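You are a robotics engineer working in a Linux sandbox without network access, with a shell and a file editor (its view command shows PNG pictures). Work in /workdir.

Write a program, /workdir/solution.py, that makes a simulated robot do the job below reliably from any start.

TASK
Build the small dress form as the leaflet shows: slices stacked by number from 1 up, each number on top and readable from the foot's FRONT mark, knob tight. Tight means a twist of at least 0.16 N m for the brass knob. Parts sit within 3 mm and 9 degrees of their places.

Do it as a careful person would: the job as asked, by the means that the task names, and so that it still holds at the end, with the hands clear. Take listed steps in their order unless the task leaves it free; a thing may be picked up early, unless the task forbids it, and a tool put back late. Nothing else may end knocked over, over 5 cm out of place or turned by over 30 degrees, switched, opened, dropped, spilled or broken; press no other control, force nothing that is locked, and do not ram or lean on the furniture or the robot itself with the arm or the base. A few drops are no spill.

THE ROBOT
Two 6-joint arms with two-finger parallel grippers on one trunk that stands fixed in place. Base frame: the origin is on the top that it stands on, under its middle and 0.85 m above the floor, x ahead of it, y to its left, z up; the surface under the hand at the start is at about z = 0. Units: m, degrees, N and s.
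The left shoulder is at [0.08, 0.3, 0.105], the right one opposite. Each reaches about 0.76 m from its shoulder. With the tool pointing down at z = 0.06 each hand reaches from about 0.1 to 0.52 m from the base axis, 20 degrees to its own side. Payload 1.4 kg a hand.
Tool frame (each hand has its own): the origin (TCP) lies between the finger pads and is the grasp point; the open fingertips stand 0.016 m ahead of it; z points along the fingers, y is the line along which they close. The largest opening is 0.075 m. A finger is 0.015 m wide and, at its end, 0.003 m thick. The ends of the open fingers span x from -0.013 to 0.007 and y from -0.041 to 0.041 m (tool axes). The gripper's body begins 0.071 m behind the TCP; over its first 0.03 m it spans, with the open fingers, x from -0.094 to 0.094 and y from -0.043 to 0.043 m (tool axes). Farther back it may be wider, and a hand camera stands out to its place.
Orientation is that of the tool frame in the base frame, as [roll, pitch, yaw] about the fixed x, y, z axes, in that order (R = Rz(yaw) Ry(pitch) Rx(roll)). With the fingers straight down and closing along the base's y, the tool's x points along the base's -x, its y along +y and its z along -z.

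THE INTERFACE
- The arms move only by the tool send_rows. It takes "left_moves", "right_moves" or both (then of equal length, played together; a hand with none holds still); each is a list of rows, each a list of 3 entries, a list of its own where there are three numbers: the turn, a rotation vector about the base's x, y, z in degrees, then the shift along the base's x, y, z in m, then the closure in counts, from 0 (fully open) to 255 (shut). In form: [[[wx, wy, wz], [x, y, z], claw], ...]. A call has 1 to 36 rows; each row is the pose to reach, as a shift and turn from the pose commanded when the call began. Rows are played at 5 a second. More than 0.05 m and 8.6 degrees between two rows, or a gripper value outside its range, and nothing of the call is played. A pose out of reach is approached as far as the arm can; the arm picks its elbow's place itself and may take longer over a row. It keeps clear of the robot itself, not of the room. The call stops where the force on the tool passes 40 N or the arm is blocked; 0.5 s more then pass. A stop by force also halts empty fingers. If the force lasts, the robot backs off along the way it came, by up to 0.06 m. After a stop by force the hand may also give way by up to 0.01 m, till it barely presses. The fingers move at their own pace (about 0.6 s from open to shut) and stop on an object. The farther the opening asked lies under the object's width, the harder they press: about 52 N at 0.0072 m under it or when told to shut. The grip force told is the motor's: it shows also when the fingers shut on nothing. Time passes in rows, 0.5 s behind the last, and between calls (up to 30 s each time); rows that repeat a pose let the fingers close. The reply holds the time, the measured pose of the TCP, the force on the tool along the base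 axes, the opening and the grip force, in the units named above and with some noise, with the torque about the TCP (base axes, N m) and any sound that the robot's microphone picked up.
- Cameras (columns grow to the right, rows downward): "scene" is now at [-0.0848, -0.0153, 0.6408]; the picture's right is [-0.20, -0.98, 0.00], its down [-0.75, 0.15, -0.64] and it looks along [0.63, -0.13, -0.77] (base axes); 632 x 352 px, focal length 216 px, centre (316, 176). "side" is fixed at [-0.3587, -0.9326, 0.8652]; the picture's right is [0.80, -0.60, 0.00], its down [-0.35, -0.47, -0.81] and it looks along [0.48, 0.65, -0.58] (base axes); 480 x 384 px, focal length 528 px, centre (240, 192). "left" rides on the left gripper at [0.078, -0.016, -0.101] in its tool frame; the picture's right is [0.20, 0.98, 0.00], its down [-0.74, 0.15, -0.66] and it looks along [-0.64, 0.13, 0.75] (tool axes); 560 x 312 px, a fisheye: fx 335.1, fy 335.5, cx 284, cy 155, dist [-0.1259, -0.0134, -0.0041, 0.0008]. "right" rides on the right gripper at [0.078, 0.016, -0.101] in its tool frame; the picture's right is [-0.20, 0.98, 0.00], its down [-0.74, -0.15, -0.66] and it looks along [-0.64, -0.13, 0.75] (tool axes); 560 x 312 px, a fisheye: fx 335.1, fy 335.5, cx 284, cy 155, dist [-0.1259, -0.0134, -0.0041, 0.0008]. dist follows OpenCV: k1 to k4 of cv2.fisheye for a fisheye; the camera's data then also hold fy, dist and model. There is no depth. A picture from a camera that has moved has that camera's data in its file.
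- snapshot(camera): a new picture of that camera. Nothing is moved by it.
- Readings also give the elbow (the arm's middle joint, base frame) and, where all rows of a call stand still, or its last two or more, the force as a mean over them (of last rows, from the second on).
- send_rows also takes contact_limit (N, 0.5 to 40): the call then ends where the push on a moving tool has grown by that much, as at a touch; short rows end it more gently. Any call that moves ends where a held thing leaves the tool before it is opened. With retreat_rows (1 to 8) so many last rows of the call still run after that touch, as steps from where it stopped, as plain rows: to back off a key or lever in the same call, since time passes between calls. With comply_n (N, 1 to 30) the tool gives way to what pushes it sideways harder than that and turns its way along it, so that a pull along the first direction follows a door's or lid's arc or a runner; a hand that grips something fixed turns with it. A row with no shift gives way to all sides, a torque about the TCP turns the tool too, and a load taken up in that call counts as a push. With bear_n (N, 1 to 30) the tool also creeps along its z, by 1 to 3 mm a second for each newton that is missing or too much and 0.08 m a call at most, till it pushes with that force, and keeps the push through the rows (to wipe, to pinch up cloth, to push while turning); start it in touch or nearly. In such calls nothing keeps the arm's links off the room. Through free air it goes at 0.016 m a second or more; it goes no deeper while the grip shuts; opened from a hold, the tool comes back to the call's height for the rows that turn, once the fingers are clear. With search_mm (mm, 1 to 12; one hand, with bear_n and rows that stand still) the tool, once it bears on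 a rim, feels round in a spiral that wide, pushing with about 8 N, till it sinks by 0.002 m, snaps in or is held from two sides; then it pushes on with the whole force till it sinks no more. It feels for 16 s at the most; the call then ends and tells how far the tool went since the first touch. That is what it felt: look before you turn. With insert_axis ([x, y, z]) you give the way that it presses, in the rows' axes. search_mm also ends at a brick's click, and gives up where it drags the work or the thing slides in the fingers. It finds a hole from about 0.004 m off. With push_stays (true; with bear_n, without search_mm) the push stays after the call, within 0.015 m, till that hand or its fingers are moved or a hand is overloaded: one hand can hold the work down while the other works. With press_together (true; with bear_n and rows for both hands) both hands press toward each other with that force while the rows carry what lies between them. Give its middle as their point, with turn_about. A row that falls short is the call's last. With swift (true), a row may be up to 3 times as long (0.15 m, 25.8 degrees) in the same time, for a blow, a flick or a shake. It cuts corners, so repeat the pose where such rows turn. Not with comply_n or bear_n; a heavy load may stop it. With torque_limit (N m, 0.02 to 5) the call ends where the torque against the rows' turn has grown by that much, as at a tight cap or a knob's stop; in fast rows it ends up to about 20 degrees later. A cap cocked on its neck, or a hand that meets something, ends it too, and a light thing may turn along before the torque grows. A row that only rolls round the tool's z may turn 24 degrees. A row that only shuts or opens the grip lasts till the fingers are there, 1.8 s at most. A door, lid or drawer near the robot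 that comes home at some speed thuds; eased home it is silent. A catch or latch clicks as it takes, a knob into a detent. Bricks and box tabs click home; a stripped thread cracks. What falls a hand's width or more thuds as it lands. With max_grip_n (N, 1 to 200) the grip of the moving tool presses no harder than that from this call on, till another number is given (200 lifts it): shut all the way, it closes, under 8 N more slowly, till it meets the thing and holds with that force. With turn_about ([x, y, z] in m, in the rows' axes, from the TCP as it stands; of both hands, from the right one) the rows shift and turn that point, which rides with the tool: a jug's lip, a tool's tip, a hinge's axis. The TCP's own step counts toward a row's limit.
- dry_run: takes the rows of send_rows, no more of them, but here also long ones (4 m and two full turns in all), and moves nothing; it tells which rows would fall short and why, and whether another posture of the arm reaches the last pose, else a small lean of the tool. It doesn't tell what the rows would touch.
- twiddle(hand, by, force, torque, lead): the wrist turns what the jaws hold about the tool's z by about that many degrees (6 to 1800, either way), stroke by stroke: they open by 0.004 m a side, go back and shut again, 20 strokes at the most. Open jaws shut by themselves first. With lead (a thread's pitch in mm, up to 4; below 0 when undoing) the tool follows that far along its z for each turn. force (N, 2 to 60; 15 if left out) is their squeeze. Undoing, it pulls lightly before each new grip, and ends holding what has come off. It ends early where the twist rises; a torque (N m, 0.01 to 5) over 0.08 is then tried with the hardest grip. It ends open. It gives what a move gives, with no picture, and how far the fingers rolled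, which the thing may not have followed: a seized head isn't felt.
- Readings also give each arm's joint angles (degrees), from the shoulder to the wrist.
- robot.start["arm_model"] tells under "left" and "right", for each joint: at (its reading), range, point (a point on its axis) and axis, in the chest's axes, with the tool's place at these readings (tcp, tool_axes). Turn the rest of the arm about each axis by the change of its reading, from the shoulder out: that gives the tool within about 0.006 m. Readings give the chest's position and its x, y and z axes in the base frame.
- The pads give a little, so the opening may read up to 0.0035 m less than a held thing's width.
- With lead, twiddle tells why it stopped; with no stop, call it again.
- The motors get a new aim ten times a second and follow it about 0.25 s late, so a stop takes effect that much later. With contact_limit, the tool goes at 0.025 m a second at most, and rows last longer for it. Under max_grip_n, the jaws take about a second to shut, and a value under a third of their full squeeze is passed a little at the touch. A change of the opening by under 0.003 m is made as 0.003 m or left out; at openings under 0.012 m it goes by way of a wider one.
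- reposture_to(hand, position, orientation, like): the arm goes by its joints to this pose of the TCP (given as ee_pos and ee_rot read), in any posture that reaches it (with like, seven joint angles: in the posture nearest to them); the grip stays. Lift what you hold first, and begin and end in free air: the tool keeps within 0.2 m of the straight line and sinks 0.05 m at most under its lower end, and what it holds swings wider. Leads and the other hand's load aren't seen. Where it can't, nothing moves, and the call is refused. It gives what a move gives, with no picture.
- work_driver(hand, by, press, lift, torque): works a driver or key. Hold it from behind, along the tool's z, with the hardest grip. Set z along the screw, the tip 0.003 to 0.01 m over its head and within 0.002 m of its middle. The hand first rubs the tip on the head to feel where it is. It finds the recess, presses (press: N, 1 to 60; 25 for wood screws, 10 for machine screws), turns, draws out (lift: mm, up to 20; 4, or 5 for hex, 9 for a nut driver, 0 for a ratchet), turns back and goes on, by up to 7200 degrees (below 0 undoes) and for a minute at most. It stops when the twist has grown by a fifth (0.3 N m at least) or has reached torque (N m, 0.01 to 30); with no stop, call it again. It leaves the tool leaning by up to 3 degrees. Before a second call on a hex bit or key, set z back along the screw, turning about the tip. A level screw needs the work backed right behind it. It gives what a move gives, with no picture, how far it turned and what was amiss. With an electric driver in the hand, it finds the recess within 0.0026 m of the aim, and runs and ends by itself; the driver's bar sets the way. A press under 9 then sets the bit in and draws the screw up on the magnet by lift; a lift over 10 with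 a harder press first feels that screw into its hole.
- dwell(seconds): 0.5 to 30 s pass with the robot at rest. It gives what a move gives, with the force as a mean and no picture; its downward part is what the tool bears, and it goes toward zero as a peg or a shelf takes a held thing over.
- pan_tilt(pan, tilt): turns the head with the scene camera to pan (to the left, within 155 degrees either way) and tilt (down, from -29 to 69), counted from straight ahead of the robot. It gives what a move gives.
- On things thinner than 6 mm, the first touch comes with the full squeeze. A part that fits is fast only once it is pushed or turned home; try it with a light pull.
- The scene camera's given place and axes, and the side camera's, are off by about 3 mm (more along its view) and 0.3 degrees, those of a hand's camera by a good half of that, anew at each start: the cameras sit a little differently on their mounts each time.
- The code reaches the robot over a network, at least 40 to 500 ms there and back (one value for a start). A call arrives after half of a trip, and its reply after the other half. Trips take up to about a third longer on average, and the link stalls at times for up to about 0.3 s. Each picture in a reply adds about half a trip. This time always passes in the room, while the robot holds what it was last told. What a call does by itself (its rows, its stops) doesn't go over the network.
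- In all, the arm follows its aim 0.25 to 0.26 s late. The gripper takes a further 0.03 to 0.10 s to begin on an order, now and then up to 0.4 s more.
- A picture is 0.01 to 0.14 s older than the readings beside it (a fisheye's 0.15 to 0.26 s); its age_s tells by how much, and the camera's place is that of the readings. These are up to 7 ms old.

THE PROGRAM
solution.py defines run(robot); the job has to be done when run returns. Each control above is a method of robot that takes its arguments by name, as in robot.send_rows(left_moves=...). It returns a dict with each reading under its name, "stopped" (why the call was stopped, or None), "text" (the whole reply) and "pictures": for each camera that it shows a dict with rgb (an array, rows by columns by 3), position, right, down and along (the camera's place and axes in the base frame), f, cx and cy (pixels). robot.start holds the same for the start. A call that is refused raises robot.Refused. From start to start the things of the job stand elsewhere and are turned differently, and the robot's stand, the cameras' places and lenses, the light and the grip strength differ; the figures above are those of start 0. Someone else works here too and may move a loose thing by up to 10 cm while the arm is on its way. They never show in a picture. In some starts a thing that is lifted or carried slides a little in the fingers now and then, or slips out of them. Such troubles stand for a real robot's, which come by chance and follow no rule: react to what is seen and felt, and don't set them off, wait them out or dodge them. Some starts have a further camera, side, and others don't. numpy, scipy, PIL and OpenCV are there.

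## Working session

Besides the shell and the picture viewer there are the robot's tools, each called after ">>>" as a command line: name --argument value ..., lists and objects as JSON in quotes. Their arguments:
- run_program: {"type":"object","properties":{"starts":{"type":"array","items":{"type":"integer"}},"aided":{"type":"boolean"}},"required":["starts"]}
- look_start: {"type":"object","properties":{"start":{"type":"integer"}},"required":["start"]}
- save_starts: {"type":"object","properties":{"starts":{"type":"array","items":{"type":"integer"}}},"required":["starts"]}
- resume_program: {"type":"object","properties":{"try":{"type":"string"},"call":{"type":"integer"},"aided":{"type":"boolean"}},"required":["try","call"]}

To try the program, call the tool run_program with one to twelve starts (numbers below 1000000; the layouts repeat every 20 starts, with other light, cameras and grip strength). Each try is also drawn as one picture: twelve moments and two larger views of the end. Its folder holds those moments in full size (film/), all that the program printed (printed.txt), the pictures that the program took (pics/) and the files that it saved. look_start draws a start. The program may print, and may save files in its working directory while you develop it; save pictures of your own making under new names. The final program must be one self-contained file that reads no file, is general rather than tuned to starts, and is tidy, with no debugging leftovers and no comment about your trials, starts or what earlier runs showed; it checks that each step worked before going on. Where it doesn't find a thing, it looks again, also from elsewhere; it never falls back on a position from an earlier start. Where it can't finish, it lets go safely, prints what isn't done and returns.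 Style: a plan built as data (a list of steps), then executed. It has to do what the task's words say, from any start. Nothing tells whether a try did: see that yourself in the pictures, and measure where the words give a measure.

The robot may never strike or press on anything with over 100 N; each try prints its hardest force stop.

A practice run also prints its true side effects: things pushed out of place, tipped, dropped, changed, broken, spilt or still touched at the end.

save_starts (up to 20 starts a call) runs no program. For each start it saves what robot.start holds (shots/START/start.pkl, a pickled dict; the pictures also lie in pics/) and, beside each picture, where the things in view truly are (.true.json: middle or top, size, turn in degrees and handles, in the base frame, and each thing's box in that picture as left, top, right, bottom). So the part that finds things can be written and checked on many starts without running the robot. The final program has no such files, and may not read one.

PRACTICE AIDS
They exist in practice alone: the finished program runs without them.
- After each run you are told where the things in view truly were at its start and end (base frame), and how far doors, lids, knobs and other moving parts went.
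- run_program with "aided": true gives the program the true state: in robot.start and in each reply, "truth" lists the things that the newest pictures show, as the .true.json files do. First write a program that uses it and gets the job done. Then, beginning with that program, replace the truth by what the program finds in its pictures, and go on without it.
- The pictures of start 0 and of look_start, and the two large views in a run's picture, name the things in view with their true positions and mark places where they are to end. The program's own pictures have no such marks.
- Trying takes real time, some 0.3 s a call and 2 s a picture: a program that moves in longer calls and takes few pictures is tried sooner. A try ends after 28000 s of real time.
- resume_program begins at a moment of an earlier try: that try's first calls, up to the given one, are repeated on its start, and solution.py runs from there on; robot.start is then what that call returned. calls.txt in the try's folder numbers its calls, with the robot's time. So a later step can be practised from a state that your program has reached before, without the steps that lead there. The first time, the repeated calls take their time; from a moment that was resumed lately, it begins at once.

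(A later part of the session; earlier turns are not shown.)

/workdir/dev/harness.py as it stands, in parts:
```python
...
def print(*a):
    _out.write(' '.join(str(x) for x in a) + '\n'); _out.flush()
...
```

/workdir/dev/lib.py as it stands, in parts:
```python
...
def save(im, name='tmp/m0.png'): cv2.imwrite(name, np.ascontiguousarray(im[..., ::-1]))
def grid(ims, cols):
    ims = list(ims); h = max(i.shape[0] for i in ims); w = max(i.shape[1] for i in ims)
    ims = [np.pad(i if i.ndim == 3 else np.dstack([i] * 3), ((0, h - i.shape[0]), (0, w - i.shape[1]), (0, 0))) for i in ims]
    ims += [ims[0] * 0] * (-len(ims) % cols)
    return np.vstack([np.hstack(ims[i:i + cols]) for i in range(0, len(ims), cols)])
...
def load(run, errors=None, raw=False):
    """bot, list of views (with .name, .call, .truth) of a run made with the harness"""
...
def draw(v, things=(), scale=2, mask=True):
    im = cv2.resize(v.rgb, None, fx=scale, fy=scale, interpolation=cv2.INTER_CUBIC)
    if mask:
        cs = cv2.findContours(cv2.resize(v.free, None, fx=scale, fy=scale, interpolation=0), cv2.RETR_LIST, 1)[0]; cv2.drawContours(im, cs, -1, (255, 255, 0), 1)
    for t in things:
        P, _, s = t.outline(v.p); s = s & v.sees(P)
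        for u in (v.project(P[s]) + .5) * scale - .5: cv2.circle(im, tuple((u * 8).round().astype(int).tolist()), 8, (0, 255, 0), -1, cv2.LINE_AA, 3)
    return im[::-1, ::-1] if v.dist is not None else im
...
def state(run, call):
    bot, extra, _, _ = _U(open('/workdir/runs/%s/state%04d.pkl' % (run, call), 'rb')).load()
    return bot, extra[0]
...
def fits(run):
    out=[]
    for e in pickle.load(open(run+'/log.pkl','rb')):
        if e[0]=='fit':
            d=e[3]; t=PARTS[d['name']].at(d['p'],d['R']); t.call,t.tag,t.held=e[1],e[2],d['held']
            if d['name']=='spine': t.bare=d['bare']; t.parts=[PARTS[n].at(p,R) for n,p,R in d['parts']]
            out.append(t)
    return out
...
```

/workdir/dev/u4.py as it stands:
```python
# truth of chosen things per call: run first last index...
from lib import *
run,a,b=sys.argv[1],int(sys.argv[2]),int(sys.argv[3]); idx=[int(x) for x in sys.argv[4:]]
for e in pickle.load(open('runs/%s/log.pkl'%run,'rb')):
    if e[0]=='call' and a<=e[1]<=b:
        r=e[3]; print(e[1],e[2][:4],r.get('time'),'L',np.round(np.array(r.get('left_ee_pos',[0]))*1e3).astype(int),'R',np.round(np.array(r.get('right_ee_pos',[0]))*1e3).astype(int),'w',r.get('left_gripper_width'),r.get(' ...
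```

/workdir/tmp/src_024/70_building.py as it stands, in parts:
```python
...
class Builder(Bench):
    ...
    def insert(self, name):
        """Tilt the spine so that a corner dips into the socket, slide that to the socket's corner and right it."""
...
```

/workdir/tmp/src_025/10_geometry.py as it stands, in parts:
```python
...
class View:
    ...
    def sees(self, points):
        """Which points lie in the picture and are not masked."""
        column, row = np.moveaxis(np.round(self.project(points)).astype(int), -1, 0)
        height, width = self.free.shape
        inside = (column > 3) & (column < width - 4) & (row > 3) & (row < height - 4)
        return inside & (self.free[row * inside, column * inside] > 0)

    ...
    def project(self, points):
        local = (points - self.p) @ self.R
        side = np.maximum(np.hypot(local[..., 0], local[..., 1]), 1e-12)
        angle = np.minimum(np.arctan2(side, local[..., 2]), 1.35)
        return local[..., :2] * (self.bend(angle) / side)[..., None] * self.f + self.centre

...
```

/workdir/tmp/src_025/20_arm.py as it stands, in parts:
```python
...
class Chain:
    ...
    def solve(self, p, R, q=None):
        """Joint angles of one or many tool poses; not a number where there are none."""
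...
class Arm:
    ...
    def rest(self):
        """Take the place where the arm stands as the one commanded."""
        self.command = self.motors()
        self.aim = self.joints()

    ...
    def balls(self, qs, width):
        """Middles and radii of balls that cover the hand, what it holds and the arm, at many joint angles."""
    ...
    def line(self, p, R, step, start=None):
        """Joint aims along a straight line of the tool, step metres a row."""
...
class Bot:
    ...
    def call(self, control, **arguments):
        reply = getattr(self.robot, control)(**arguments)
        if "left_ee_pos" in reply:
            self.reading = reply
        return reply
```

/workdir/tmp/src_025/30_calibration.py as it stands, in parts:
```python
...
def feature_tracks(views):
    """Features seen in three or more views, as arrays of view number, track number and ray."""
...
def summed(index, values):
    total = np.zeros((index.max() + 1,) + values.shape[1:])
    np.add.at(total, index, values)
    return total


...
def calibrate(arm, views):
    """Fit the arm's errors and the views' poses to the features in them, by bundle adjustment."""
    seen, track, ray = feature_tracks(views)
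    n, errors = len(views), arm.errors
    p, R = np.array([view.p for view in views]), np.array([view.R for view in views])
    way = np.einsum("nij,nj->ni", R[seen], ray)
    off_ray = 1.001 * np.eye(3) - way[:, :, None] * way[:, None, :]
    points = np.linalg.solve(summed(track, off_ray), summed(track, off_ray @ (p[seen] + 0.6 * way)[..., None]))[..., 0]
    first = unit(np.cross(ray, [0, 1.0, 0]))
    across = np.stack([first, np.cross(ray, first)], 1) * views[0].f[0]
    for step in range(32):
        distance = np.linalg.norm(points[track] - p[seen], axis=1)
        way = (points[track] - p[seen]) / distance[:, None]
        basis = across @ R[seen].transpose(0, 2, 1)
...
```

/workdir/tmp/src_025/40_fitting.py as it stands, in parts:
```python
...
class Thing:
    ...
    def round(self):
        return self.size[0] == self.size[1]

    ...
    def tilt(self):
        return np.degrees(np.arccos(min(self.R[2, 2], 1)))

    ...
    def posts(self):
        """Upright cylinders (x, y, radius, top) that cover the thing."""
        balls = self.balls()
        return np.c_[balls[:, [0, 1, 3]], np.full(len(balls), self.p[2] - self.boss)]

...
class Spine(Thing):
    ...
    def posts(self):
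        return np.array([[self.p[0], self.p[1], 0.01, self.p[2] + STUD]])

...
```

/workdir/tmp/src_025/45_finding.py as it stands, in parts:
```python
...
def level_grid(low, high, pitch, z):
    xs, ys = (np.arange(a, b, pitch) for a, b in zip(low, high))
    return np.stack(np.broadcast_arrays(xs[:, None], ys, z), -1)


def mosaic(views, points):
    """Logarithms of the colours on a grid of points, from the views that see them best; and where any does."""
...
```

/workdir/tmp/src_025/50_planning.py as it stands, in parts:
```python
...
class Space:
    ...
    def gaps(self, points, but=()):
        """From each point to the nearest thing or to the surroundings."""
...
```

View /workdir/tmp/m0.png

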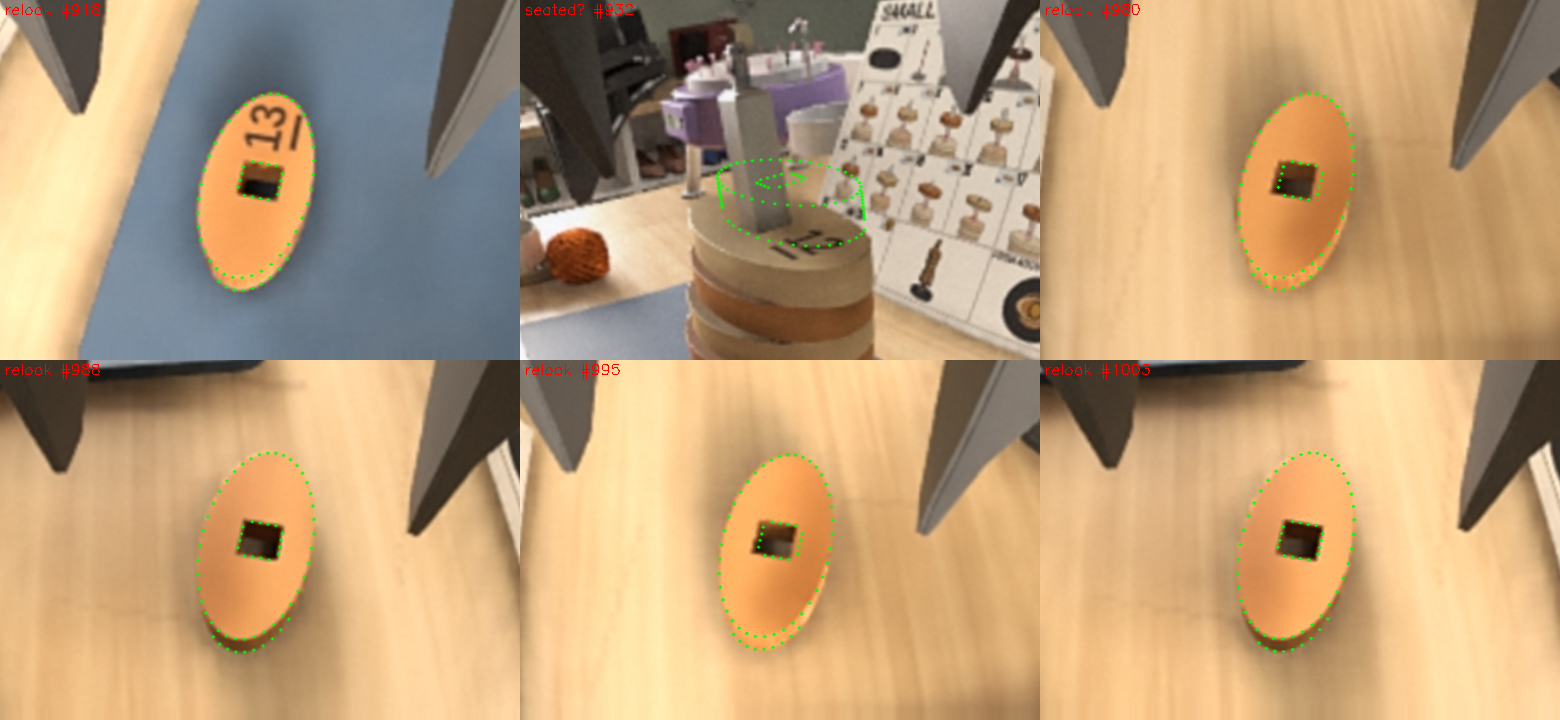

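```bash
cd /workdir; cat > dev/w2.py <<'E'
from lib import *
for run in sorted(glob.glob('runs/0[12]*')):
    try: L=pickle.load(open(run+'/log.pkl','rb'))
    except Exception as e: continue
    C=[e for e in L if e[0]=='call']; txt=open(run+'/out.txt').read().split('\n')
    grips=sum(' grip ' in l for l in txt); ev=[]
    for i,e in enumerate(C):
        s=e[3].get('stopped') or ''
        if 'left the tool' in s:
            h='left' if 'left hand' in s else 'right'; g=[l for l in txt if ' grip ' in l and int(l.split()[0][1:])<=e[1]]
            ev.append((e[1],len(g),g[-1][:24] if g else '',h,s[:18],np.round(np.array(e[3][h+'_ee_pos'])*1e3).tolist(),e[3].get('heard')))
    if grips>3: print(run[5:],grips,ev)
E
python dev/w2.py
```

```text
018_start103 4 []
018_start13 16 []
024_start102 41 []
024_start103 37 []
024_start104 10 [(301, 8, '#300 grip slice 1 0.0568', 'right', 'stopped in row 6 (', [146.0, 34.0, 102.0], None)]
024_start109 26 []
024_start118 38 []
024_start13 8 []
025_start120 39 []
025_start121 33 []
025_start122 40 []
025_start125 39 []
025_start126 33 [(926, 33, '#924 grip slice 13 0.032', 'left', 'stopped in row 12 ', [263.0, 73.0, 256.0], 'thud')]
025_start127 40 [(1381, 31, '#1380 grip slice 12 0.04', 'left', 'stopped in row 6 (', [226.0, 375.0, 81.0], None)]
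025_start131 35 [(160, 2, '#159 grip knob 0.0288 [-', 'right', 'stopped in row 6 (', [392.0, -358.0, 80.0], None)]
025_start134 42 [(1069, 39, '#1067 grip cap 0.0315 [-', 'right', 'stopped in row 14 ', [374.0, -51.0, 234.0], 'thud')]
025_start135 39 []
025_start137 28 []
025_start138 40 []
```

```bash
cd /workdir; cat > dev/w3.py <<'E'
# full pictures with fits: run call...
from lib import *
run=sys.argv[1]; b,V=load('runs/'+run); F=fits('runs/'+run); ims=[]
for c in map(int,sys.argv[2:]):
    v=[v for v in V if v.call<=c][-1]; im=np.ascontiguousarray(draw(v,[t for t in F if t.call==c],1,False)); cv2.putText(im,'%s #%d'%(v.name,v.call),(4,14),0,.5,(255,0,0)); ims.append(im)
save(grid(ims,3))
E
grep -n "TROUBLE" runs/025_start136/out.txt; n=$(grep -n TROUBLE runs/025_start136/out.txt | head -1 | cut -d: -f1); sed -n "$((n-12)),$((n+25))p" runs/025_start136/out.txt | cut -c1-250; python dev/w3.py 025_start131 996 1041; cp tmp/m0.png tmp/m1.png
```

```text
41:TROUBLE #178 the fingers did not get around the column
50:TROUBLE #195 the fingers did not get around the column
59:TROUBLE #212 the fingers did not get around the column
72:TROUBLE #248 the fingers did not get around the column
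#156    trim [ 0.58 -0.02  2.01]
#157 at knob [ 0.61  0.34 -0.5 ]
#158 grip knob 0.029 [ 0.3   0.96 -0.52]
#161    trim [0.61 0.26 2.74]
#163    lower -4.0 behind 4.6 [1.01 0.22]
#165 put knob [1.   0.22 0.59]
#169 relook knob 0.89 [150.28  30.41  23.01] -0.0 by [-0.72  0.18 -0.49]
#169 carry column right merit -6.8 heading -108 lean 42 roll -0 to yaw -89
#173 relook column 0.94 [ 345.65 -453.38   36.32] 102.5 by [ 1.49 -1.16 -1.59]
#176    trim [ 0.14 -2.96  5.06]
#177    trim [ 1.76 -4.05  3.48]
#178 at column [ 1.65 -3.65  3.04]
TROUBLE #178 the fingers did not get around the column
== checkpoint 179
STEP 4 ('stack', 'column') 528.8
#186 relook knob 0.80 [150.31  29.96  23.58] 0.0 by [ 0.03 -0.45  0.58]
#186 carry column right merit -8.4 heading -108 lean 42 roll -0 to yaw -89
#190 relook column 0.95 [ 345.45 -452.91   36.06] 103.0 by [-0.2   0.48 -0.26]
#193    trim [-0.69 -2.36  5.97]
#194    trim [ 0.68 -4.46  3.91]
#195 at column [ 1.82 -4.48  2.71]
TROUBLE #195 the fingers did not get around the column
== checkpoint 196
STEP 4 ('stack', 'column') 586.8
#203 relook knob 0.89 [150.37  31.57  23.06] 0.0 by [ 0.05  1.6  -0.52]
#203 carry column right merit -8.7 heading -92 lean 42 roll -0 to yaw -89
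#207 relook column 0.87 [ 345.53 -453.39   35.89] 100.1 by [ 0.09 -0.48 -0.16]
#210    trim [-4.82  0.8   4.49]
#211    trim [-5.59 -0.96  3.86]
#212 at column [-4.91 -0.64  3.53]
TROUBLE #212 the fingers did not get around the column
== checkpoint 213
STEP 4 ('stack', 'column') 644.6
#220 relook knob 0.88 [150.61  31.25  23.17] -0.0 by [ 0.25 -0.32  0.1 ]
#220 carry column right merit -8.6 heading -110 lean 42 roll -0 to yaw -89
#224 relook column 0.35 [ 346.55 -454.17   38.46] 113.2 by [ 1.02 -0.78  2.56]
#237 found {'slice 2': 0.92, 'column': 0.87, 'hem': 0.79}
#240 relook knob 0.92 [150.3   29.78  22.96] -0.0 by [-0.31 -1.47 -0.21]
```

View /workdir/tmp/m1.png

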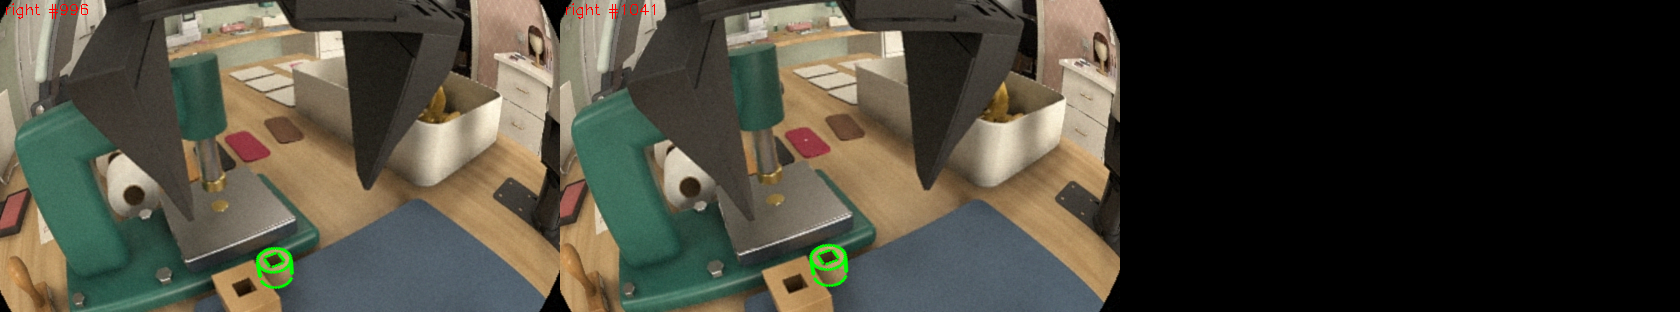

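```bash
cd /workdir; cat > dev/w4.py <<'E'
from replay import *
for run,cp,name,call in (('025_start131',1000,'neck',999),('025_start136',179,'column',178)):
    bot,B=state(run,cp); arm=bot.right
    L=pickle.load(open('runs/%s/log.pkl'%run,'rb'))
    print(run,'block',B.things['block'].p*1e3,name,B.things[name].p*1e3)
    r=[e for e in L if e[0]=='call' and e[1]==call][0][3]; bot.reading=r; arm.rest()
    print(r['right_force'],r['right_moment'],arm.aim, r['right_gripper_width'])
    c,rad=arm.balls(arm.aim[None],r['right_gripper_width'])
    for i,(x,rr) in enumerate(zip(c[0],rad)):
        g={n:B.gaps(x[None],[k for k in B.things if k!=n])[0]-rr for n in B.things if n!=name}
        P=B.things['block'].posts()[0]; gb=max(np.hypot(*(x[:2]-P[:2]))-P[2],x[2]-P[3])-rr
        if x[2]-rr<.02 or gb<.015: print(i,x*1e3,rr,'floor %.0f block %.0f'%((x[2]-rr)*1e3,gb*1e3))
    print([ (t['name'],t['centre'],t['size'],t['yaw']) for t in L[0][1]['truth'][:3]])
E
Q=1 SRC=tmp/src_025 python dev/w4.py; python - <<'E'
import sys; sys.path.insert(0,'/workdir/dev')
import os; os.chdir('/workdir')
from lib import *
ims=[]
for run,calls in (('025_start131',(996,)),('025_start136',(173,190))):
    b,V=load('runs/'+run)
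    for c in calls:
        v=[v for v in V if v.call<=c][-1]; ims.append(draw(v,[],1,False))
    L=pickle.load(open('runs/%s/log.pkl'%run,'rb'))
    ims.append(cv2.resize(L[0][1]['pictures']['scene']['rgb'][60:216,340:620],None,fx=2,fy=2,interpolation=cv2.INTER_CUBIC))
save(grid(ims,3))
E
```

```text
025_start131 block [ 389.43 -424.92   50.  ] neck [ 351.63 -456.98   26.71]
[-1.2, 1.9, 5.3] [0.15, -0.1, -0.03] [-14.2   13.76 112.51  52.76 132.8   93.71] 0.0437
0 [ 375.66 -467.99   31.19] 0.006 floor 25 block 14
1 [ 379.22 -462.21   42.85] 0.008 floor 35 block 6
2 [ 383.13 -455.14   55.99] 0.011 floor 45 block -5
3 [ 380.66 -462.36   68.38] 0.01 floor 58 block 8
4 [ 390.08 -444.68   72.19] 0.014 floor 58 block 8
[('dress form foot', [0.272, -0.027, 0.018], [0.156, 0.116, 0.036], -91.0), ('square spine', [0.39, -0.427, 0.142], [0.012, 0.012, 0.267], -90.0), ('thick column', [0.418, -0.214, 0.023], [0.032, 0.032, 0.03], 136.0)]
025_start136 block [ 389.62 -427.52   50.  ] column [ 345.65 -453.38   36.32]
[-1.0, -1.1, 1.6] [-0.02, 0.0, -0.03] [-13.04  14.4  111.71  56.58 133.39  93.97] 0.05
0 [ 372.77 -466.05   32.66] 0.006 floor 27 block 11
1 [ 376.52 -460.27   44.26] 0.008 floor 36 block 2
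2 [ 380.66 -453.19   57.32] 0.011 floor 46 block -4
3 [ 378.23 -460.33   69.77] 0.01 floor 60 block 10
4 [ 387.91 -442.75   73.4 ] 0.014 floor 59 block 9
[('dress form foot', [0.276, -0.037, 0.018], [0.156, 0.116, 0.036], -91.0), ('square spine', [0.39, -0.427, 0.142], [0.012, 0.012, 0.267], -90.0), ('thick column', [0.346, -0.452, 0.023], [0.032, 0.032, 0.03], 12.0)]
```

View /workdir/tmp/m0.png

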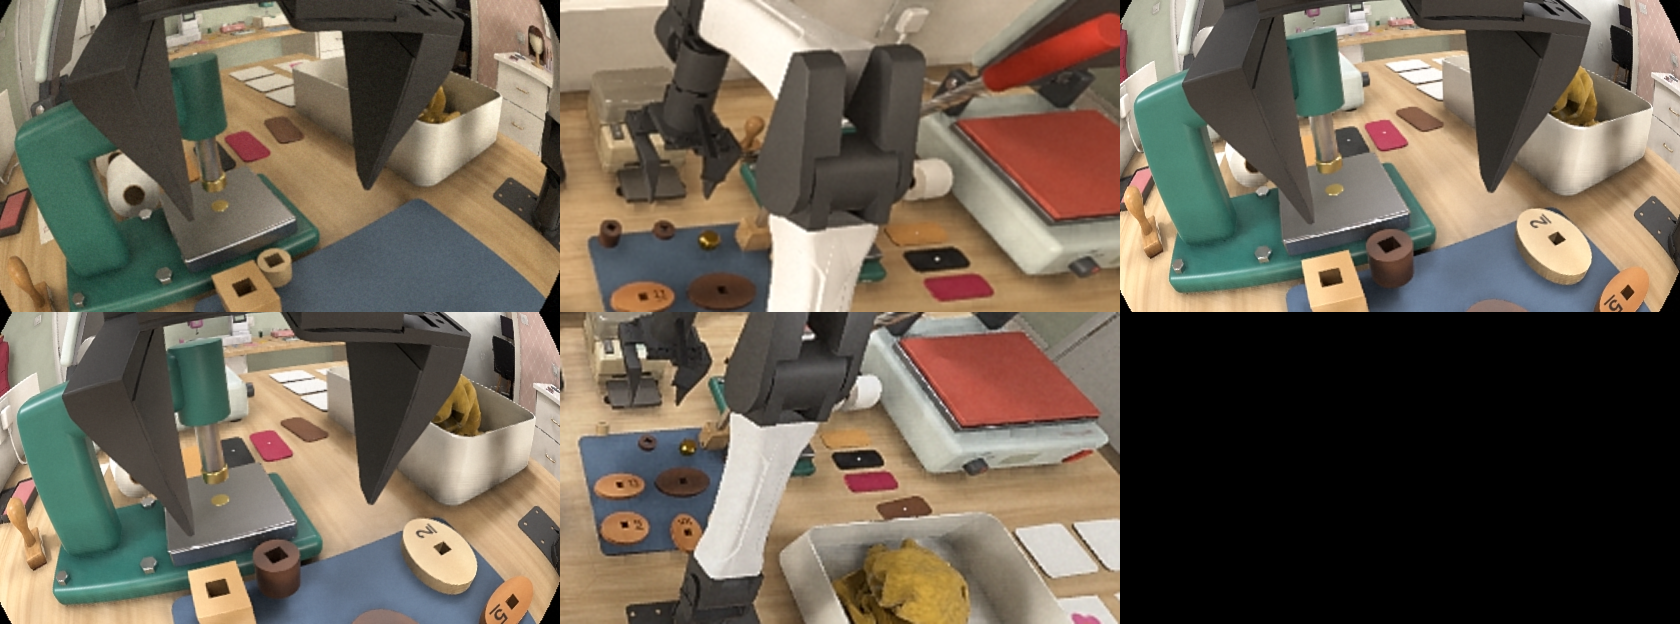

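```bash
cd /workdir; ls shots | tr '\n' ' '; ls runs | grep 017 | tr '\n' ' '; python - <<'E'
import json,glob,pickle
for n in range(20):
    T={}
    for f in glob.glob('shots/%d/pics/*.true.json'%n):
        d=json.load(open(f)); d=d['things'] if isinstance(d,dict) and 'things' in d else d
        for t in d: T[t['name']]=t
    out=[(k[:14],[round(x*1e3) for x in (t.get('centre') or t.get('middle') or t.get('top'))]) for k,t in T.items() if abs((t.get('centre') or t.get('middle') or t.get('top'))[1])>.405]
    print(n,len(T),out)
E
```

```text
0 1 10 11 12 13 14 15 16 17 18 19 2 3 4 5 6 7 8 9 017_start102 017_start103 017_start104 017_start107 017_start109 017_start111 017_start116 017_start118 0 5 [('square spine', [390, -427, 142])]
1 5 [('square spine', [390, -427, 142])]
2 5 [('square spine', [390, -427, 142])]
3 5 [('square spine', [390, -427, 142])]
4 5 [('square spine', [390, -427, 142])]
5 5 [('square spine', [390, -427, 142])]
6 5 [('square spine', [390, -427, 142])]
7 5 [('square spine', [390, -427, 142]), ('thick column', [438, -447, 20])]
8 5 [('square spine', [390, -427, 142])]
9 5 [('square spine', [399, -420, 142])]
10 5 [('square spine', [390, -427, 142])]
11 5 [('square spine', [390, -427, 142])]
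12 5 [('square spine', [390, -427, 142])]
13 5 [('square spine', [390, -427, 142])]
14 5 [('square spine', [390, -427, 142])]
15 5 [('square spine', [390, -427, 142])]
16 5 [('square spine', [390, -427, 142]), ('thick column', [346, -452, 23])]
17 5 [('square spine', [390, -427, 142])]
18 5 [('square spine', [390, -427, 142])]
19 5 [('square spine', [390, -427, 142])]
```

```bash
cd /workdir; cat > dev/w5.py <<'E'
from lib import *
for run in sorted(glob.glob('runs/02[45]*')):
    cps=sorted(glob.glob(run+'/state*.pkl'))
    if len(cps)<2: continue
    bot,B=state(run[5:],int(cps[min(3,len(cps)-1)][-8:-4]))
    print(run[5:],len(B.things),[(n,np.round(t.p*1e3).astype(int).tolist(),int(t.tilt())) for n,t in B.things.items() if n not in('spine','block') and (abs(t.p[1])>.4 or t.p[0]>.425)])
    print('     merits<0:',[l.split(' heading')[0].split('carry ')[1] for l in open(run+'/out.txt') if 'merit -' in l][:5])
E
SRC=tmp/src_025 python dev/w5.py; ls runs | head -60 | tr '\n' ' '
```

```text
024_start102 21 [('slice 2', [220, -414, 21], 0), ('neck', [305, -433, 29], 2), ('cap', [438, -282, 18], 14)]
     merits<0: ['slice 2 right merit -4.6']
024_start103 21 [('neck', [303, -433, 30], 1), ('slice 2', [218, -413, 22], 0), ('cap', [436, -283, 18], 16)]
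     merits<0: ['slice 2 right merit -4.6']
024_start104 21 [('neck', [349, -454, 29], 0), ('slice 2', [220, -414, 20], 0)]
     merits<0: ['slice 2 right merit -4.6', 'slice 2 left merit -1.0', 'slice 2 left merit -1.0', 'slice 2 left merit -1.0']
024_start107 20 [('slice 2', [221, -415, 21], 0), ('neck', [285, -454, 29], 0), ('column', [446, -449, 35], 26)]
     merits<0: ['column right merit -10.1', 'column right merit -9.5']
024_start109 21 [('neck', [365, -426, 26], 0), ('cap', [306, -436, 15], 1), ('slice 2', [229, -416, 19], 0)]
     merits<0: ['slice 2 right merit -4.6', 'slice 2 left merit -0.3']
024_start116 21 [('slice 2', [219, -415, 21], 0), ('column', [345, -453, 36], 0), ('neck', [443, -230, 22], 31)]
     merits<0: ['column right merit -6.7', 'column right merit -8.5', 'column right merit -7.5']
024_start118 21 [('slice 2', [220, -416, 19], 0), ('neck', [332, -447, 28], 0)]
     merits<0: ['slice 2 right merit -4.6', 'slice 2 right merit -1.0', 'neck right merit -1.7']
024_start13 21 [('slice 2', [218, -414, 21], 0), ('neck', [288, -429, 29], 0)]
     merits<0: []
025_start120 21 [('neck', [305, -434, 28], 1), ('slice 2', [221, -415, 20], 0)]
     merits<0: ['slice 2 right merit -4.6', 'slice 2 left merit -0.2']
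025_start121 21 [('neck', [290, -439, 27], 0), ('slice 2', [220, -415, 20], 0)]
     merits<0: ['slice 2 right merit -5.1', 'slice 2 left merit -1.0', 'slice 6 left merit -1.1']
025_start122 21 [('neck', [305, -433, 29], 0), ('cap', [437, -282, 15], 23), ('slice 2', [220, -414, 20], 0)]
     merits<0: ['slice 2 right merit -4.6']
025_start125 21 [('slice 2', [219, -416, 17], 1), ('neck', [315, -429, 25], 0)]
     merits<0: ['slice 2 right merit -4.6']
025_start126 21 [('neck', [303, -432, 29], 2), ('slice 2', [218, -412, 21], 0)]
     merits<0: ['slice 2 right merit -4.6', 'slice 2 left merit -1.0']
025_start127 21 [('slice 2', [221, -415, 21], 0), ('neck', [286, -455, 28], 0), ('column', [448, -447, 34], 24)]
     merits<0: ['column right merit -9.2', 'column right merit -1.2', 'slice 2 right merit -4.6', 'slice 2 left merit -1.0']
025_start131 20 [('slice 2', [218, -412, 22], 0), ('neck', [353, -455, 28], 0)]
     merits<0: ['slice 2 right merit -4.6', 'slice 2 left merit -1.0', 'neck right merit -11.4', 'neck right merit -9.1', 'neck right merit -9.0']
025_start134 21 [('neck', [305, -435, 27], 0), ('slice 2', [220, -416, 19], 0)]
     merits<0: ['slice 2 right merit -4.6']
025_start135 21 [('neck', [304, -434, 28], 0), ('slice 2', [219, -415, 20], 0)]
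     merits<0: ['slice 2 right merit -4.6', 'slice 2 left merit -1.1']
025_start136 21 [('slice 2', [218, -415, 20], 0), ('column', [346, -453, 36], 0), ('neck', [441, -230, 23], 28)]
     merits<0: ['column right merit -6.8', 'column right merit -8.4', 'column right merit -8.7', 'column right merit -8.6', 'column right merit -6.9']
025_start137 21 [('slice 2', [217, -412, 24], 0), ('neck', [312, -446, 32], 0)]
     merits<0: ['slice 2 right merit -4.2', 'slice 2 left merit -2.6', 'knob left merit -8.4']
025_start138 21 [('neck', [334, -448, 26], 0), ('slice 2', [220, -415, 20], 0), ('column', [445, -283, 32], 24)]
     merits<0: ['slice 2 right merit -4.6', 'neck right merit -2.7']
002_start0 003_start13 004_start10 004_start13 004_start8 005_start13 006_start13 007_start13 008_start10 008_start13 008_start16 008_start7 009_start13 010_start13 011_start13 012_start13 013_start13 014_start13 015_start13 016_start13 017_start102 017_start103 017_start104 017_start107 017_start109 017_start111 017_start116 017_start118 018_start103 018_start118 018_start13 019_start13 020_start13 021_start13 022_start13 023_start13 024_start102 024_start103 024_start104 024_start107 024_start109 024_start116 024_start118 024_start13 025_start120 025_start121 025_start122 025_start125 025_start126 025_start127 025_start131 025_start134 025_start135 025_start136 025_start137 025_start138 026_start102 
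```

```bash
cd /workdir; cat > dev/w6.py <<'E'
# height map of the right corner from SIFT points
from lib import *
ims=[]
for run in sys.argv[1:]:
    cps=sorted(glob.glob('runs/'+run+'/state*.pkl')); bot,B=state(run,int(cps[1][-8:-4]))
    b,V=load('runs/'+run,errors={'left':bot.left.errors,'right':bot.right.errors})
    V=[v for v in V if v.name=='right' and v.sees(np.array([[.35,-.5,.03]]))[0]][:30]
    seen,track,ray=feature_tracks(V)
    p,R=np.array([v.p for v in V]),np.array([v.R for v in V]); way=np.einsum('nij,nj->ni',R[seen],ray)
    off=np.eye(3)-way[:,:,None]*way[:,None,:]; A=summed(track,off)
    P=np.linalg.solve(A+1e-9*np.eye(3),summed(track,off@p[seen][...,None]))[...,0]
    miss=np.linalg.norm(np.einsum('nij,nj->ni',off,P[track]-p[seen]),axis=1); m=summed(track,miss)/np.bincount(track)
    ok=(m<.0012)&(np.linalg.eigvalsh(A)[:,0]>.03); P=P[ok]
    G=level_grid([.1,-.68],[.6,-.33],.001,.008); col,_=mosaic(V,G); im=np.ascontiguousarray(np.clip(np.exp(col)-8,0,255).astype(np.uint8)[::-1,::-1])
    px=lambda q:(int((-.33-q[1])*1e3),int((.6-q[0])*1e3))
    for y in (-.47,-.5,-.55): cv2.line(im,px([.1,y]),px([.6,y]),(255,255,255),1)
    for x in (.2,.3,.4,.5): cv2.line(im,px([x,-.33]),px([x,-.68]),(255,255,255),1)
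    for q in P[np.argsort(P[:,2])]:
        if q[2]>.013: cv2.circle(im,px(q),2,(0,0,255) if q[2]<.04 else (0,255,0) if q[2]<.08 else (255,255,0) if q[2]<.14 else (255,0,0),-1)
    cv2.putText(im,run,(4,14),0,.5,(255,0,0)); ims.append(im)
save(grid(ims,4))
E
SRC=tmp/src_025 python dev/w6.py 024_start104 025_start127 025_start131 025_start136 025_start138 024_start109 025_start120 025_start137
```

```text
(no output)
```

View /workdir/tmp/m0.png

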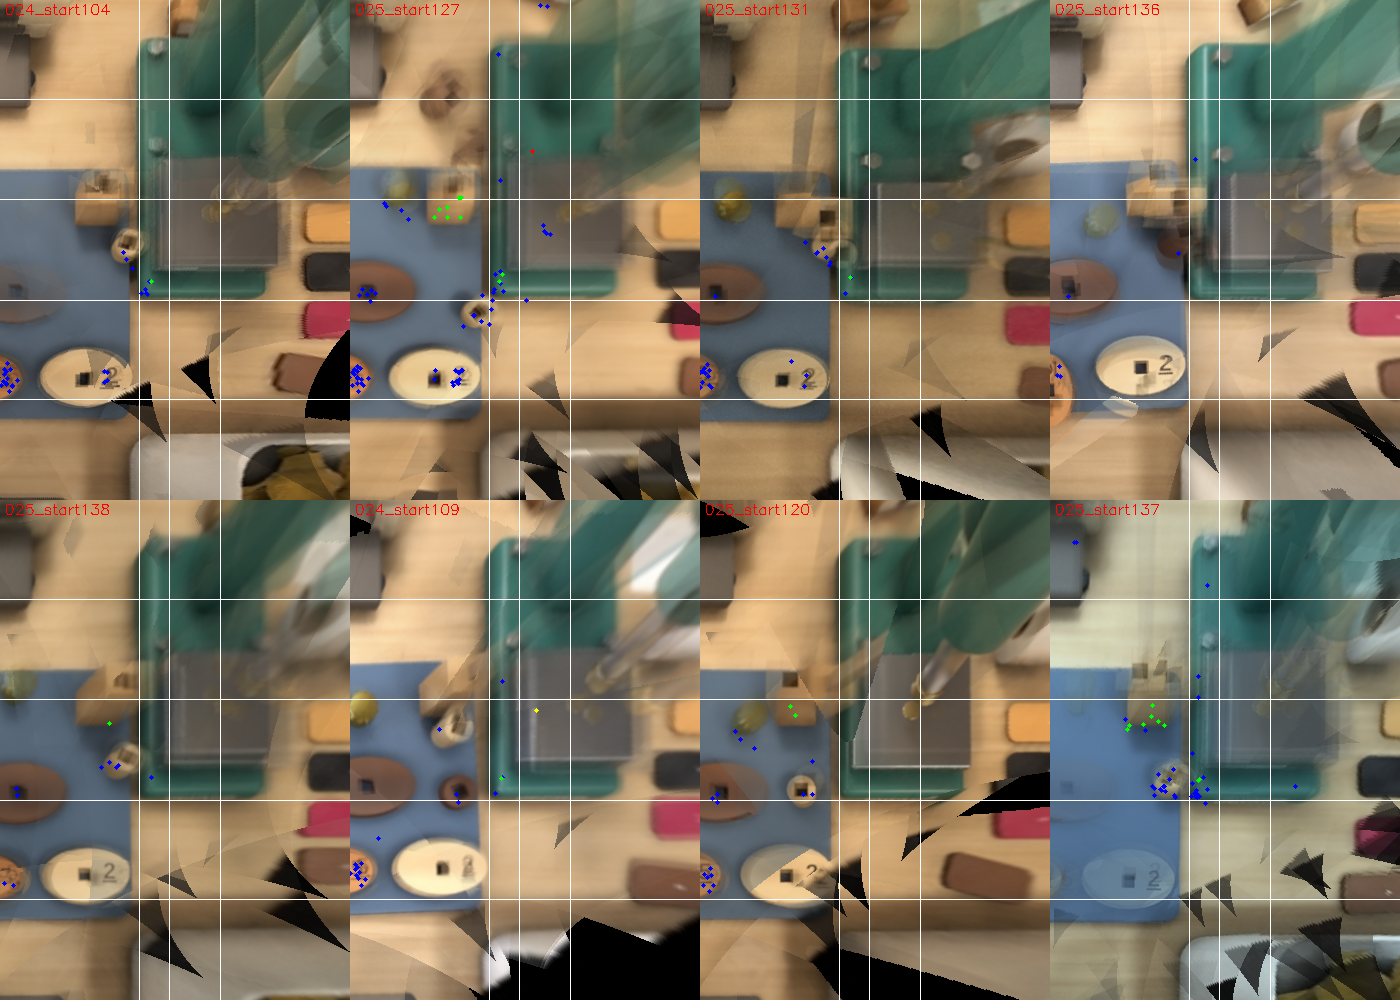

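```bash
cd /workdir; cat > dev/w7.py <<'E'
from lib import *
run='025_start131'; cps=sorted(glob.glob('runs/'+run+'/state*.pkl')); bot,B=state(run,int(cps[1][-8:-4]))
b,V=load('runs/'+run,errors={'left':bot.left.errors,'right':bot.right.errors})
V=[v for v in V if v.name=='right' and v.sees(np.array([[.37,-.53,.1]]))[0]]
print([(v.call,np.round(v.p*1e3).astype(int).tolist()) for v in V])
def cyl(c,r,z0,z1):
    a=np.linspace(0,6.28,24); return np.vstack([np.c_[c[0]+r*np.cos(a),c[1]+r*np.sin(a),0*a+z] for z in (z0,z1)])
def box(x0,x1,y0,y1,z):
    t=np.linspace(0,1,10)[:,None]; C=np.array([[x0,y0,z],[x1,y0,z],[x1,y1,z],[x0,y1,z]]); return np.vstack([C[i]*(1-t)+C[i-1]*t for i in range(4)])
S=eval(sys.argv[1]); ims=[]
for v in [v for v in V if v.call in eval(sys.argv[2])]:
    im=v.rgb.copy()
    for k,P in enumerate(S):
        for u in v.project(P): cv2.circle(im,tuple(u.round().astype(int).tolist()),1,[(255,0,0),(0,255,255),(255,255,0),(255,0,255),(0,0,255)][k%5],-1)
    im=np.ascontiguousarray(im[::-1,::-1]); cv2.putText(im,str(v.call),(4,14),0,.5,(255,0,0)); ims.append(im)
save(grid(ims[:9],3))
E
SRC=tmp/src_025 python dev/w7.py "[cyl((.375,-.53),.02,.13,.2),box(.32,.42,-.58,-.485,.045),box(.37,.41,-.447,-.407,.05)]" "range(2000)"
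```

```text
[(10, [220, 14, 275]), (20, [159, -251, 248]), (26, [191, -344, 208]), (32, [170, -378, 244]), (122, [183, -400, 94]), (171, [211, -306, 249]), (173, [239, -344, 228]), (996, [421, -295, 218]), (1011, [417, -296, 215]), (1026, [419, -297, 212]), (1041, [415, -295, 210])]
```

View /workdir/tmp/m0.png

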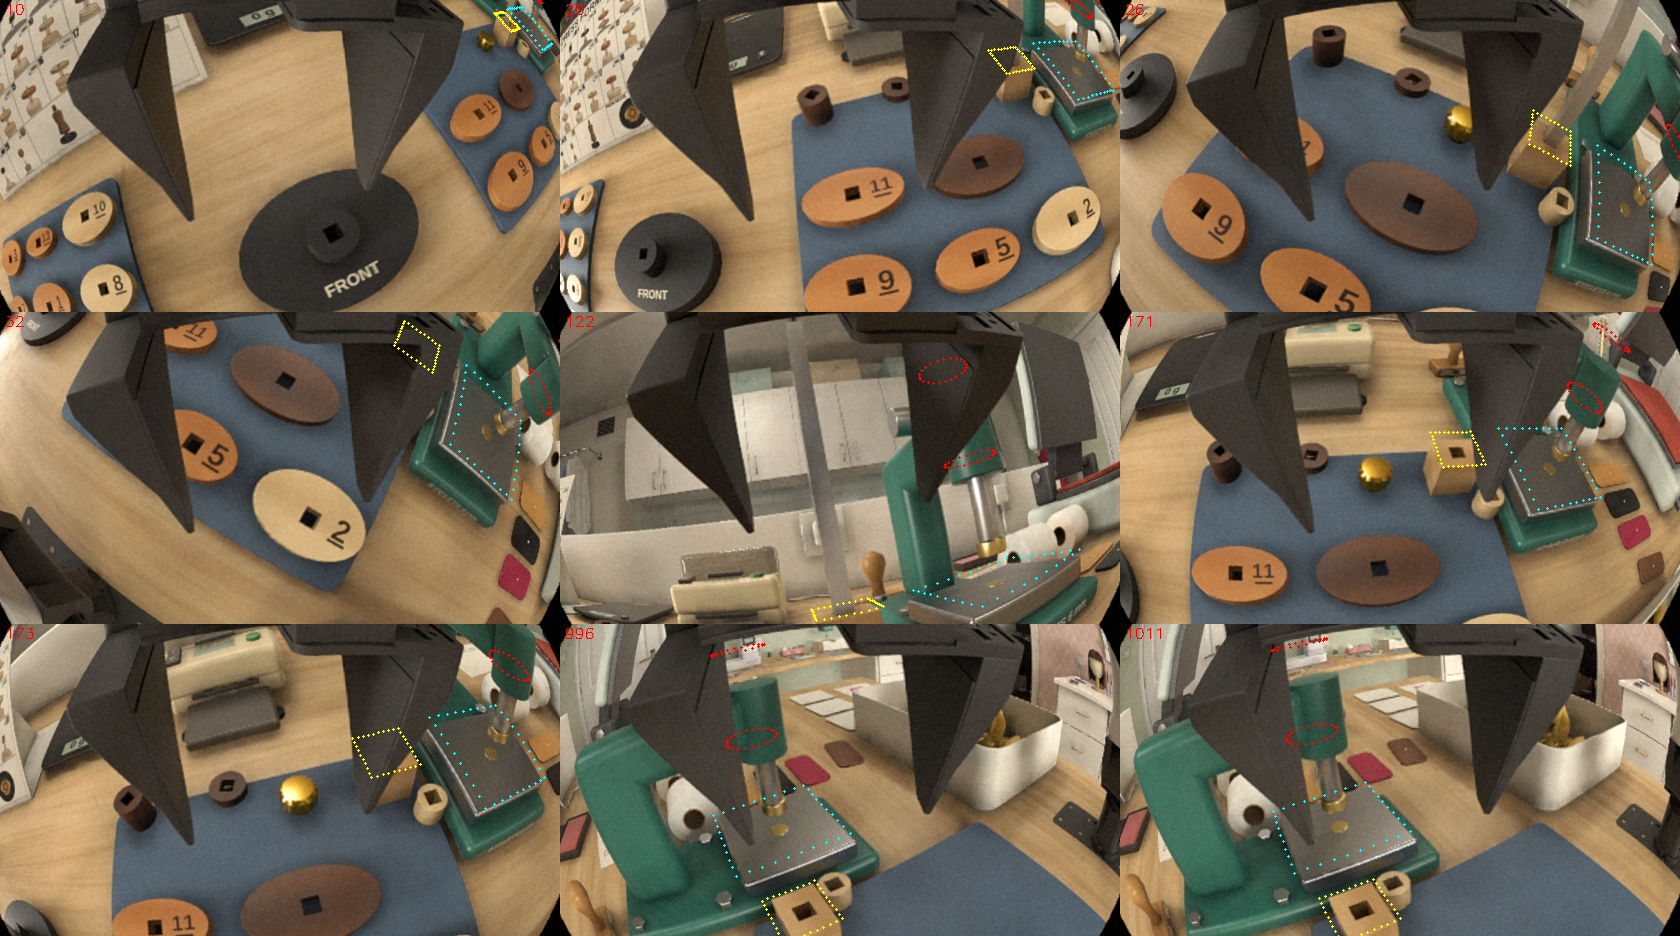

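```bash
cd /workdir; grep -n "TROUBLE\|!! " runs/025_start137/out.txt | head -12 | cut -c1-200; awk '/^#8[4-9][0-9] /' runs/025_start137/out.txt | cut -c1-170 | head -40; SRC=tmp/src_025 python dev/u4.py 025_start137 860 880 0 1 | cut -c1-200
```

```text
454:TROUBLE #1095 the knob was not found
466:TROUBLE #1225 the knob was not found
478:TROUBLE #1353 the knob was not found
500:TROUBLE #1594 the knob was not found
#841 miss [-0.63 -9.25  0.  ] top [ -1.2  -10.07] 0.95 0.51 0.48 [3.01 0.32 3.48]
#841 spine
#842    trim [-1.09 -0.77 -0.69]
#846 miss [-2.68 -3.78  0.  ] top [ -4.31 -14.62] 0.97 0.54 0.40 [2.83 0.44 1.58]
#846 spine
#850 miss [ 0.65 -0.49  0.  ] top [ -5.34 -16.61] 0.96 0.46 0.66 [2.92 0.8  2.83]
#850 spine
#851    lower 6.0 behind -1.3 [-0.08 -0.96]
#852    lower 0.0 behind -0.4 [1.07 0.01]
#853    lower -6.0 behind 0.0 [ 0.52 -1.37]
#854    lower -12.0 behind -0.8 [ 1.2  -0.53]
#855    lower -41.3 behind -1.8 [ 0.52 -1.96]
#856    lower -70.7 behind -1.1 [-0.38 -1.79]
#857    lower -100.0 behind 8.5 [1.79 0.36]
#857    seat -1.5
#865 relook knob 0.82 [148.6   28.47  24.28] -0.0 by [-1.97 -0.3   0.84]
#865 carry slice 10 left merit 8.0 heading -90 lean 0 roll -0 to yaw -95
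#868 relook slice 10 0.71 [392.51 190.37  19.  ] -89.9 by [ 0.77 -0.56 -0.18]
#871    trim [ 1.74 -0.12  3.71]
#872 at slice 10 [ 0.03 -0.32  1.13]
#873 grip slice 10 0.0526 [0.46 1.95 7.13]
#877    lower -4.0 behind 22.8 [18.35 46.97]
#879 put slice 10 [19.12 48.54 19.33]
#884 relook knob 0.77 [149.36  27.29  24.16] -0.0 by [ 0.76 -1.18 -0.12]
#884 carry slice 10 left merit 8.0 heading -95 lean -0 roll 0 to yaw -95
#887 relook slice 10 0.35 [168.31  88.81  42.97] -99.1 by [ 0.6  11.79  6.69]
860 send 2378.4 L [213  26 314] R [ 290 -129  191] w 0.0715 0.0749 [([279, -33, 18], -86.0, 0), ([360, 117, 26], -119.0, 89)] 
861 send 2383.2 L [268 300 168] R [ 291 -129  191] w 0.0715 0.0749 [([279, -33, 18], -86.0, 0), ([360, 117, 26], -119.0, 89)] 
862 send 2388.3 L [268 299 168] R [ 272 -298  170] w 0.0715 0.0749 [([279, -33, 18], -86.0, 0), ([360, 117, 26], -119.0, 89)] 
863 send 2389.6 L [268 300 168] R [ 272 -298  170] w 0.0746 0.0749 [([279, -33, 18], -86.0, 0), ([360, 117, 26], -119.0, 89)] 
864 send 2394.8 L [145  54 105] R [ 272 -298  171] w 0.0746 0.0749 [([279, -33, 18], -86.0, 0), ([360, 117, 26], -119.0, 89)] 
865 snap None L [0] R [0] w None None [([279, -33, 18], -86.0, 0), ([360, 117, 26], -119.0, 89)] 
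866 send 2396.5 L [145  54 105] R [ 272 -298  171] w 0.0746 0.0749 [([279, -33, 18], -86.0, 0), ([360, 117, 26], -119.0, 89)] 
867 send 2401.1 L [390 214  97] R [ 272 -298  171] w 0.0746 0.0749 [([279, -33, 18], -86.0, 0), ([360, 117, 26], -119.0, 89)] 
868 snap None L [0] R [0] w None None [([279, -33, 18], -86.0, 0), ([360, 117, 26], -119.0, 89)] 
869 send 2402.4 L [390 214  97] R [ 272 -298  171] w 0.0746 0.0749 [([279, -33, 18], -86.0, 0), ([360, 117, 26], -119.0, 89)] 
870 send 2403.8 L [389 192  78] R [ 272 -298  171] w 0.0746 0.0749 [([279, -33, 18], -86.0, 0), ([360, 117, 26], -119.0, 89)] 
871 send 2410.0 L [390 192  30] R [ 272 -299  172] w 0.0746 0.0749 [([279, -33, 18], -86.0, 0), ([360, 117, 26], -119.0, 89)] 
872 send 2414.5 L [388 192  27] R [ 272 -299  172] w 0.0746 0.0749 [([279, -33, 18], -86.0, 0), ([360, 117, 26], -119.0, 89)] 
873 send 2416.1 L [388 192  27] R [ 272 -299  172] w 0.0526 0.0749 [([279, -33, 18], -86.0, 0), ([358, 117, 26], -121.0, 89)] 
874 send 2418.1 L [388 194  70] R [ 272 -299  172] w 0.0526 0.0749 [([279, -33, 18], -86.0, 0), ([358, 117, 58], -122.0, 75)] 
875 send 2422.1 L [157  84 108] R [ 272 -299  172] w 0.0531 0.0749 [([279, -33, 18], -86.0, 0), ([205, 40, 84], -64.0, 65)] 
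876 send 2427.9 L [165  80  72] R [ 272 -299  172] w 0.0531 0.0749 [([279, -33, 18], -86.0, 0), ([216, 36, 57], -81.0, 76)] 
877 send 2429.7 L [166  80  67] R [ 272 -299  172] w 0.0531 0.0749 [([279, -33, 18], -86.0, 0), ([217, 35, 53], -85.0, 78)] 
878 send 2431.3 L [170  83  68] R [ 272 -299  173] w 0.0531 0.0749 [([279, -33, 18], -86.0, 0), ([217, 36, 53], -84.0, 78)] 
879 send 2432.8 L [170  83  68] R [ 272 -299  173] w 0.0731 0.0749 [([279, -33, 18], -86.0, 0), ([216, 41, 23], 142.0, 93)] 
880 send 2435.0 L [150  34  98] R [ 272 -299  173] w 0.0731 0.0749 [([279, -33, 18], -86.0, 0), ([216, 41, 23], 142.0, 93)] 
```

```bash
cd /workdir; sed -n '/^STEP 3/,/^STEP 5/p' runs/025_start127/out.txt | grep -v "lower\|trim" | cut -c1-200 | head -50
```

```text
STEP 3 ('find_all',) 351.7
#169 found {'hem': 0.86, 'neck': 0.71, 'cap': 0.65, 'knob': 0.55}
#183 found {'cap': 0.97, 'column': 0.87, 'neck': 0.75, 'hem': 0.73, 'knob': 0.65}
== checkpoint 183
STEP 4 ('stack', 'column') 400.5
#183 carry knob right merit 8.0 heading 86 lean 0 roll -0 to yaw 0
#186 relook knob 0.49 [ 401.37 -374.16   27.74] 41.1 by [ 0.09  2.55 -5.28]
#200 found {'neck': 0.85, 'cap': 0.76, 'knob': 0.57, 'hem': 0.55}
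#200 carry knob right merit 8.0 heading 67 lean -0 roll -0 to yaw 0
#203 relook knob 0.59 [ 403.27 -377.24   33.39] -8.0 by [0.43 0.34 1.53]
#216 found {'neck': 0.91, 'hem': 0.85, 'cap': 0.73, 'knob': 0.55}
#216 carry knob right merit 8.0 heading 78 lean -0 roll -0 to yaw 0
#219 relook knob 0.66 [ 403.01 -377.41   33.38] 18.4 by [0.26 0.21 2.28]
#223 at knob [ 0.18 -1.05  0.71]
#224 grip knob 0.029 [-0.5   0.21  0.72]
#232 put knob [-0.01 -0.2   0.29]
#236 relook knob 0.80 [149.1   29.06  22.55] -0.0 by [-0.88 -0.74 -0.95]
#236 carry column right merit -9.2 heading -84 lean 39 roll -1 to yaw -177
#239 relook column 0.20 [ 449.06 -448.42   32.81] 25.3 by [ 1.48 -1.54 -1.52]
#252 found {}
#265 found {'cap': 0.98, 'neck': 0.77, 'hem': 0.76}
#278 found {'neck': 0.77, 'slice 2': 0.74, 'hem': 0.7}
#291 found {'slice 11': 0.73, 'foot': 0.52}
#304 found {'slice 11': 0.81, 'slice 9': 0.73}
#318 found {'slice 8': 0.87, 'slice 10': 0.78}
#332 found {'slice 8': 0.98, 'slice 6': 0.92, 'knob': 0.77, 'slice 4': 0.69}
#346 found {'slice 3': 0.91, 'slice 13': 0.74, 'slice 1': 0.74, 'slice 7': 0.65, 'knob': 0.52}
#360 found {'slice 12': 0.99, 'slice 6': 0.79, 'slice 7': 0.75, 'slice 1': 0.69, 'knob': 0.63}
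TROUBLE #360 the column was not found
== checkpoint 361
STEP 4 ('stack', 'column') 767.1
#365 seated? column 0.38 [7.72 0.71 1.8 ]
#378 found {}
#392 found {'hem': 0.93, 'neck': 0.88, 'cap': 0.72}
#406 found {'neck': 0.94, 'slice 5': 0.77, 'slice 2': 0.73, 'hem': 0.66}
#419 found {'slice 11': 0.87}
#432 found {'slice 11': 0.99, 'slice 9': 0.98}
#448 found {'slice 8': 0.84, 'slice 10': 0.63}
#461 found {'slice 8': 0.96, 'slice 4': 0.78, 'knob': 0.61}
#474 found {'slice 3': 0.96, 'slice 1': 0.89, 'slice 7': 0.82, 'slice 13': 0.79}
#487 found {'slice 6': 0.87, 'slice 12': 0.85, 'slice 1': 0.83, 'slice 7': 0.83}
TROUBLE #487 the column was not found
== checkpoint 488
STEP 4 ('stack', 'column') 1011.8
#493 seated? column 0.39 [-8.87  0.91  1.  ]
#506 found {'cap': 0.53}
#519 found {'neck': 0.89, 'cap': 0.74, 'hem': 0.7}
#532 found {'slice 5': 0.83, 'neck': 0.79, 'slice 2': 0.73, 'hem': 0.64}
#545 found {'slice 11': 0.73}
#558 found {'slice 11': 0.93, 'slice 9': 0.87, 'neck': 0.57}
```

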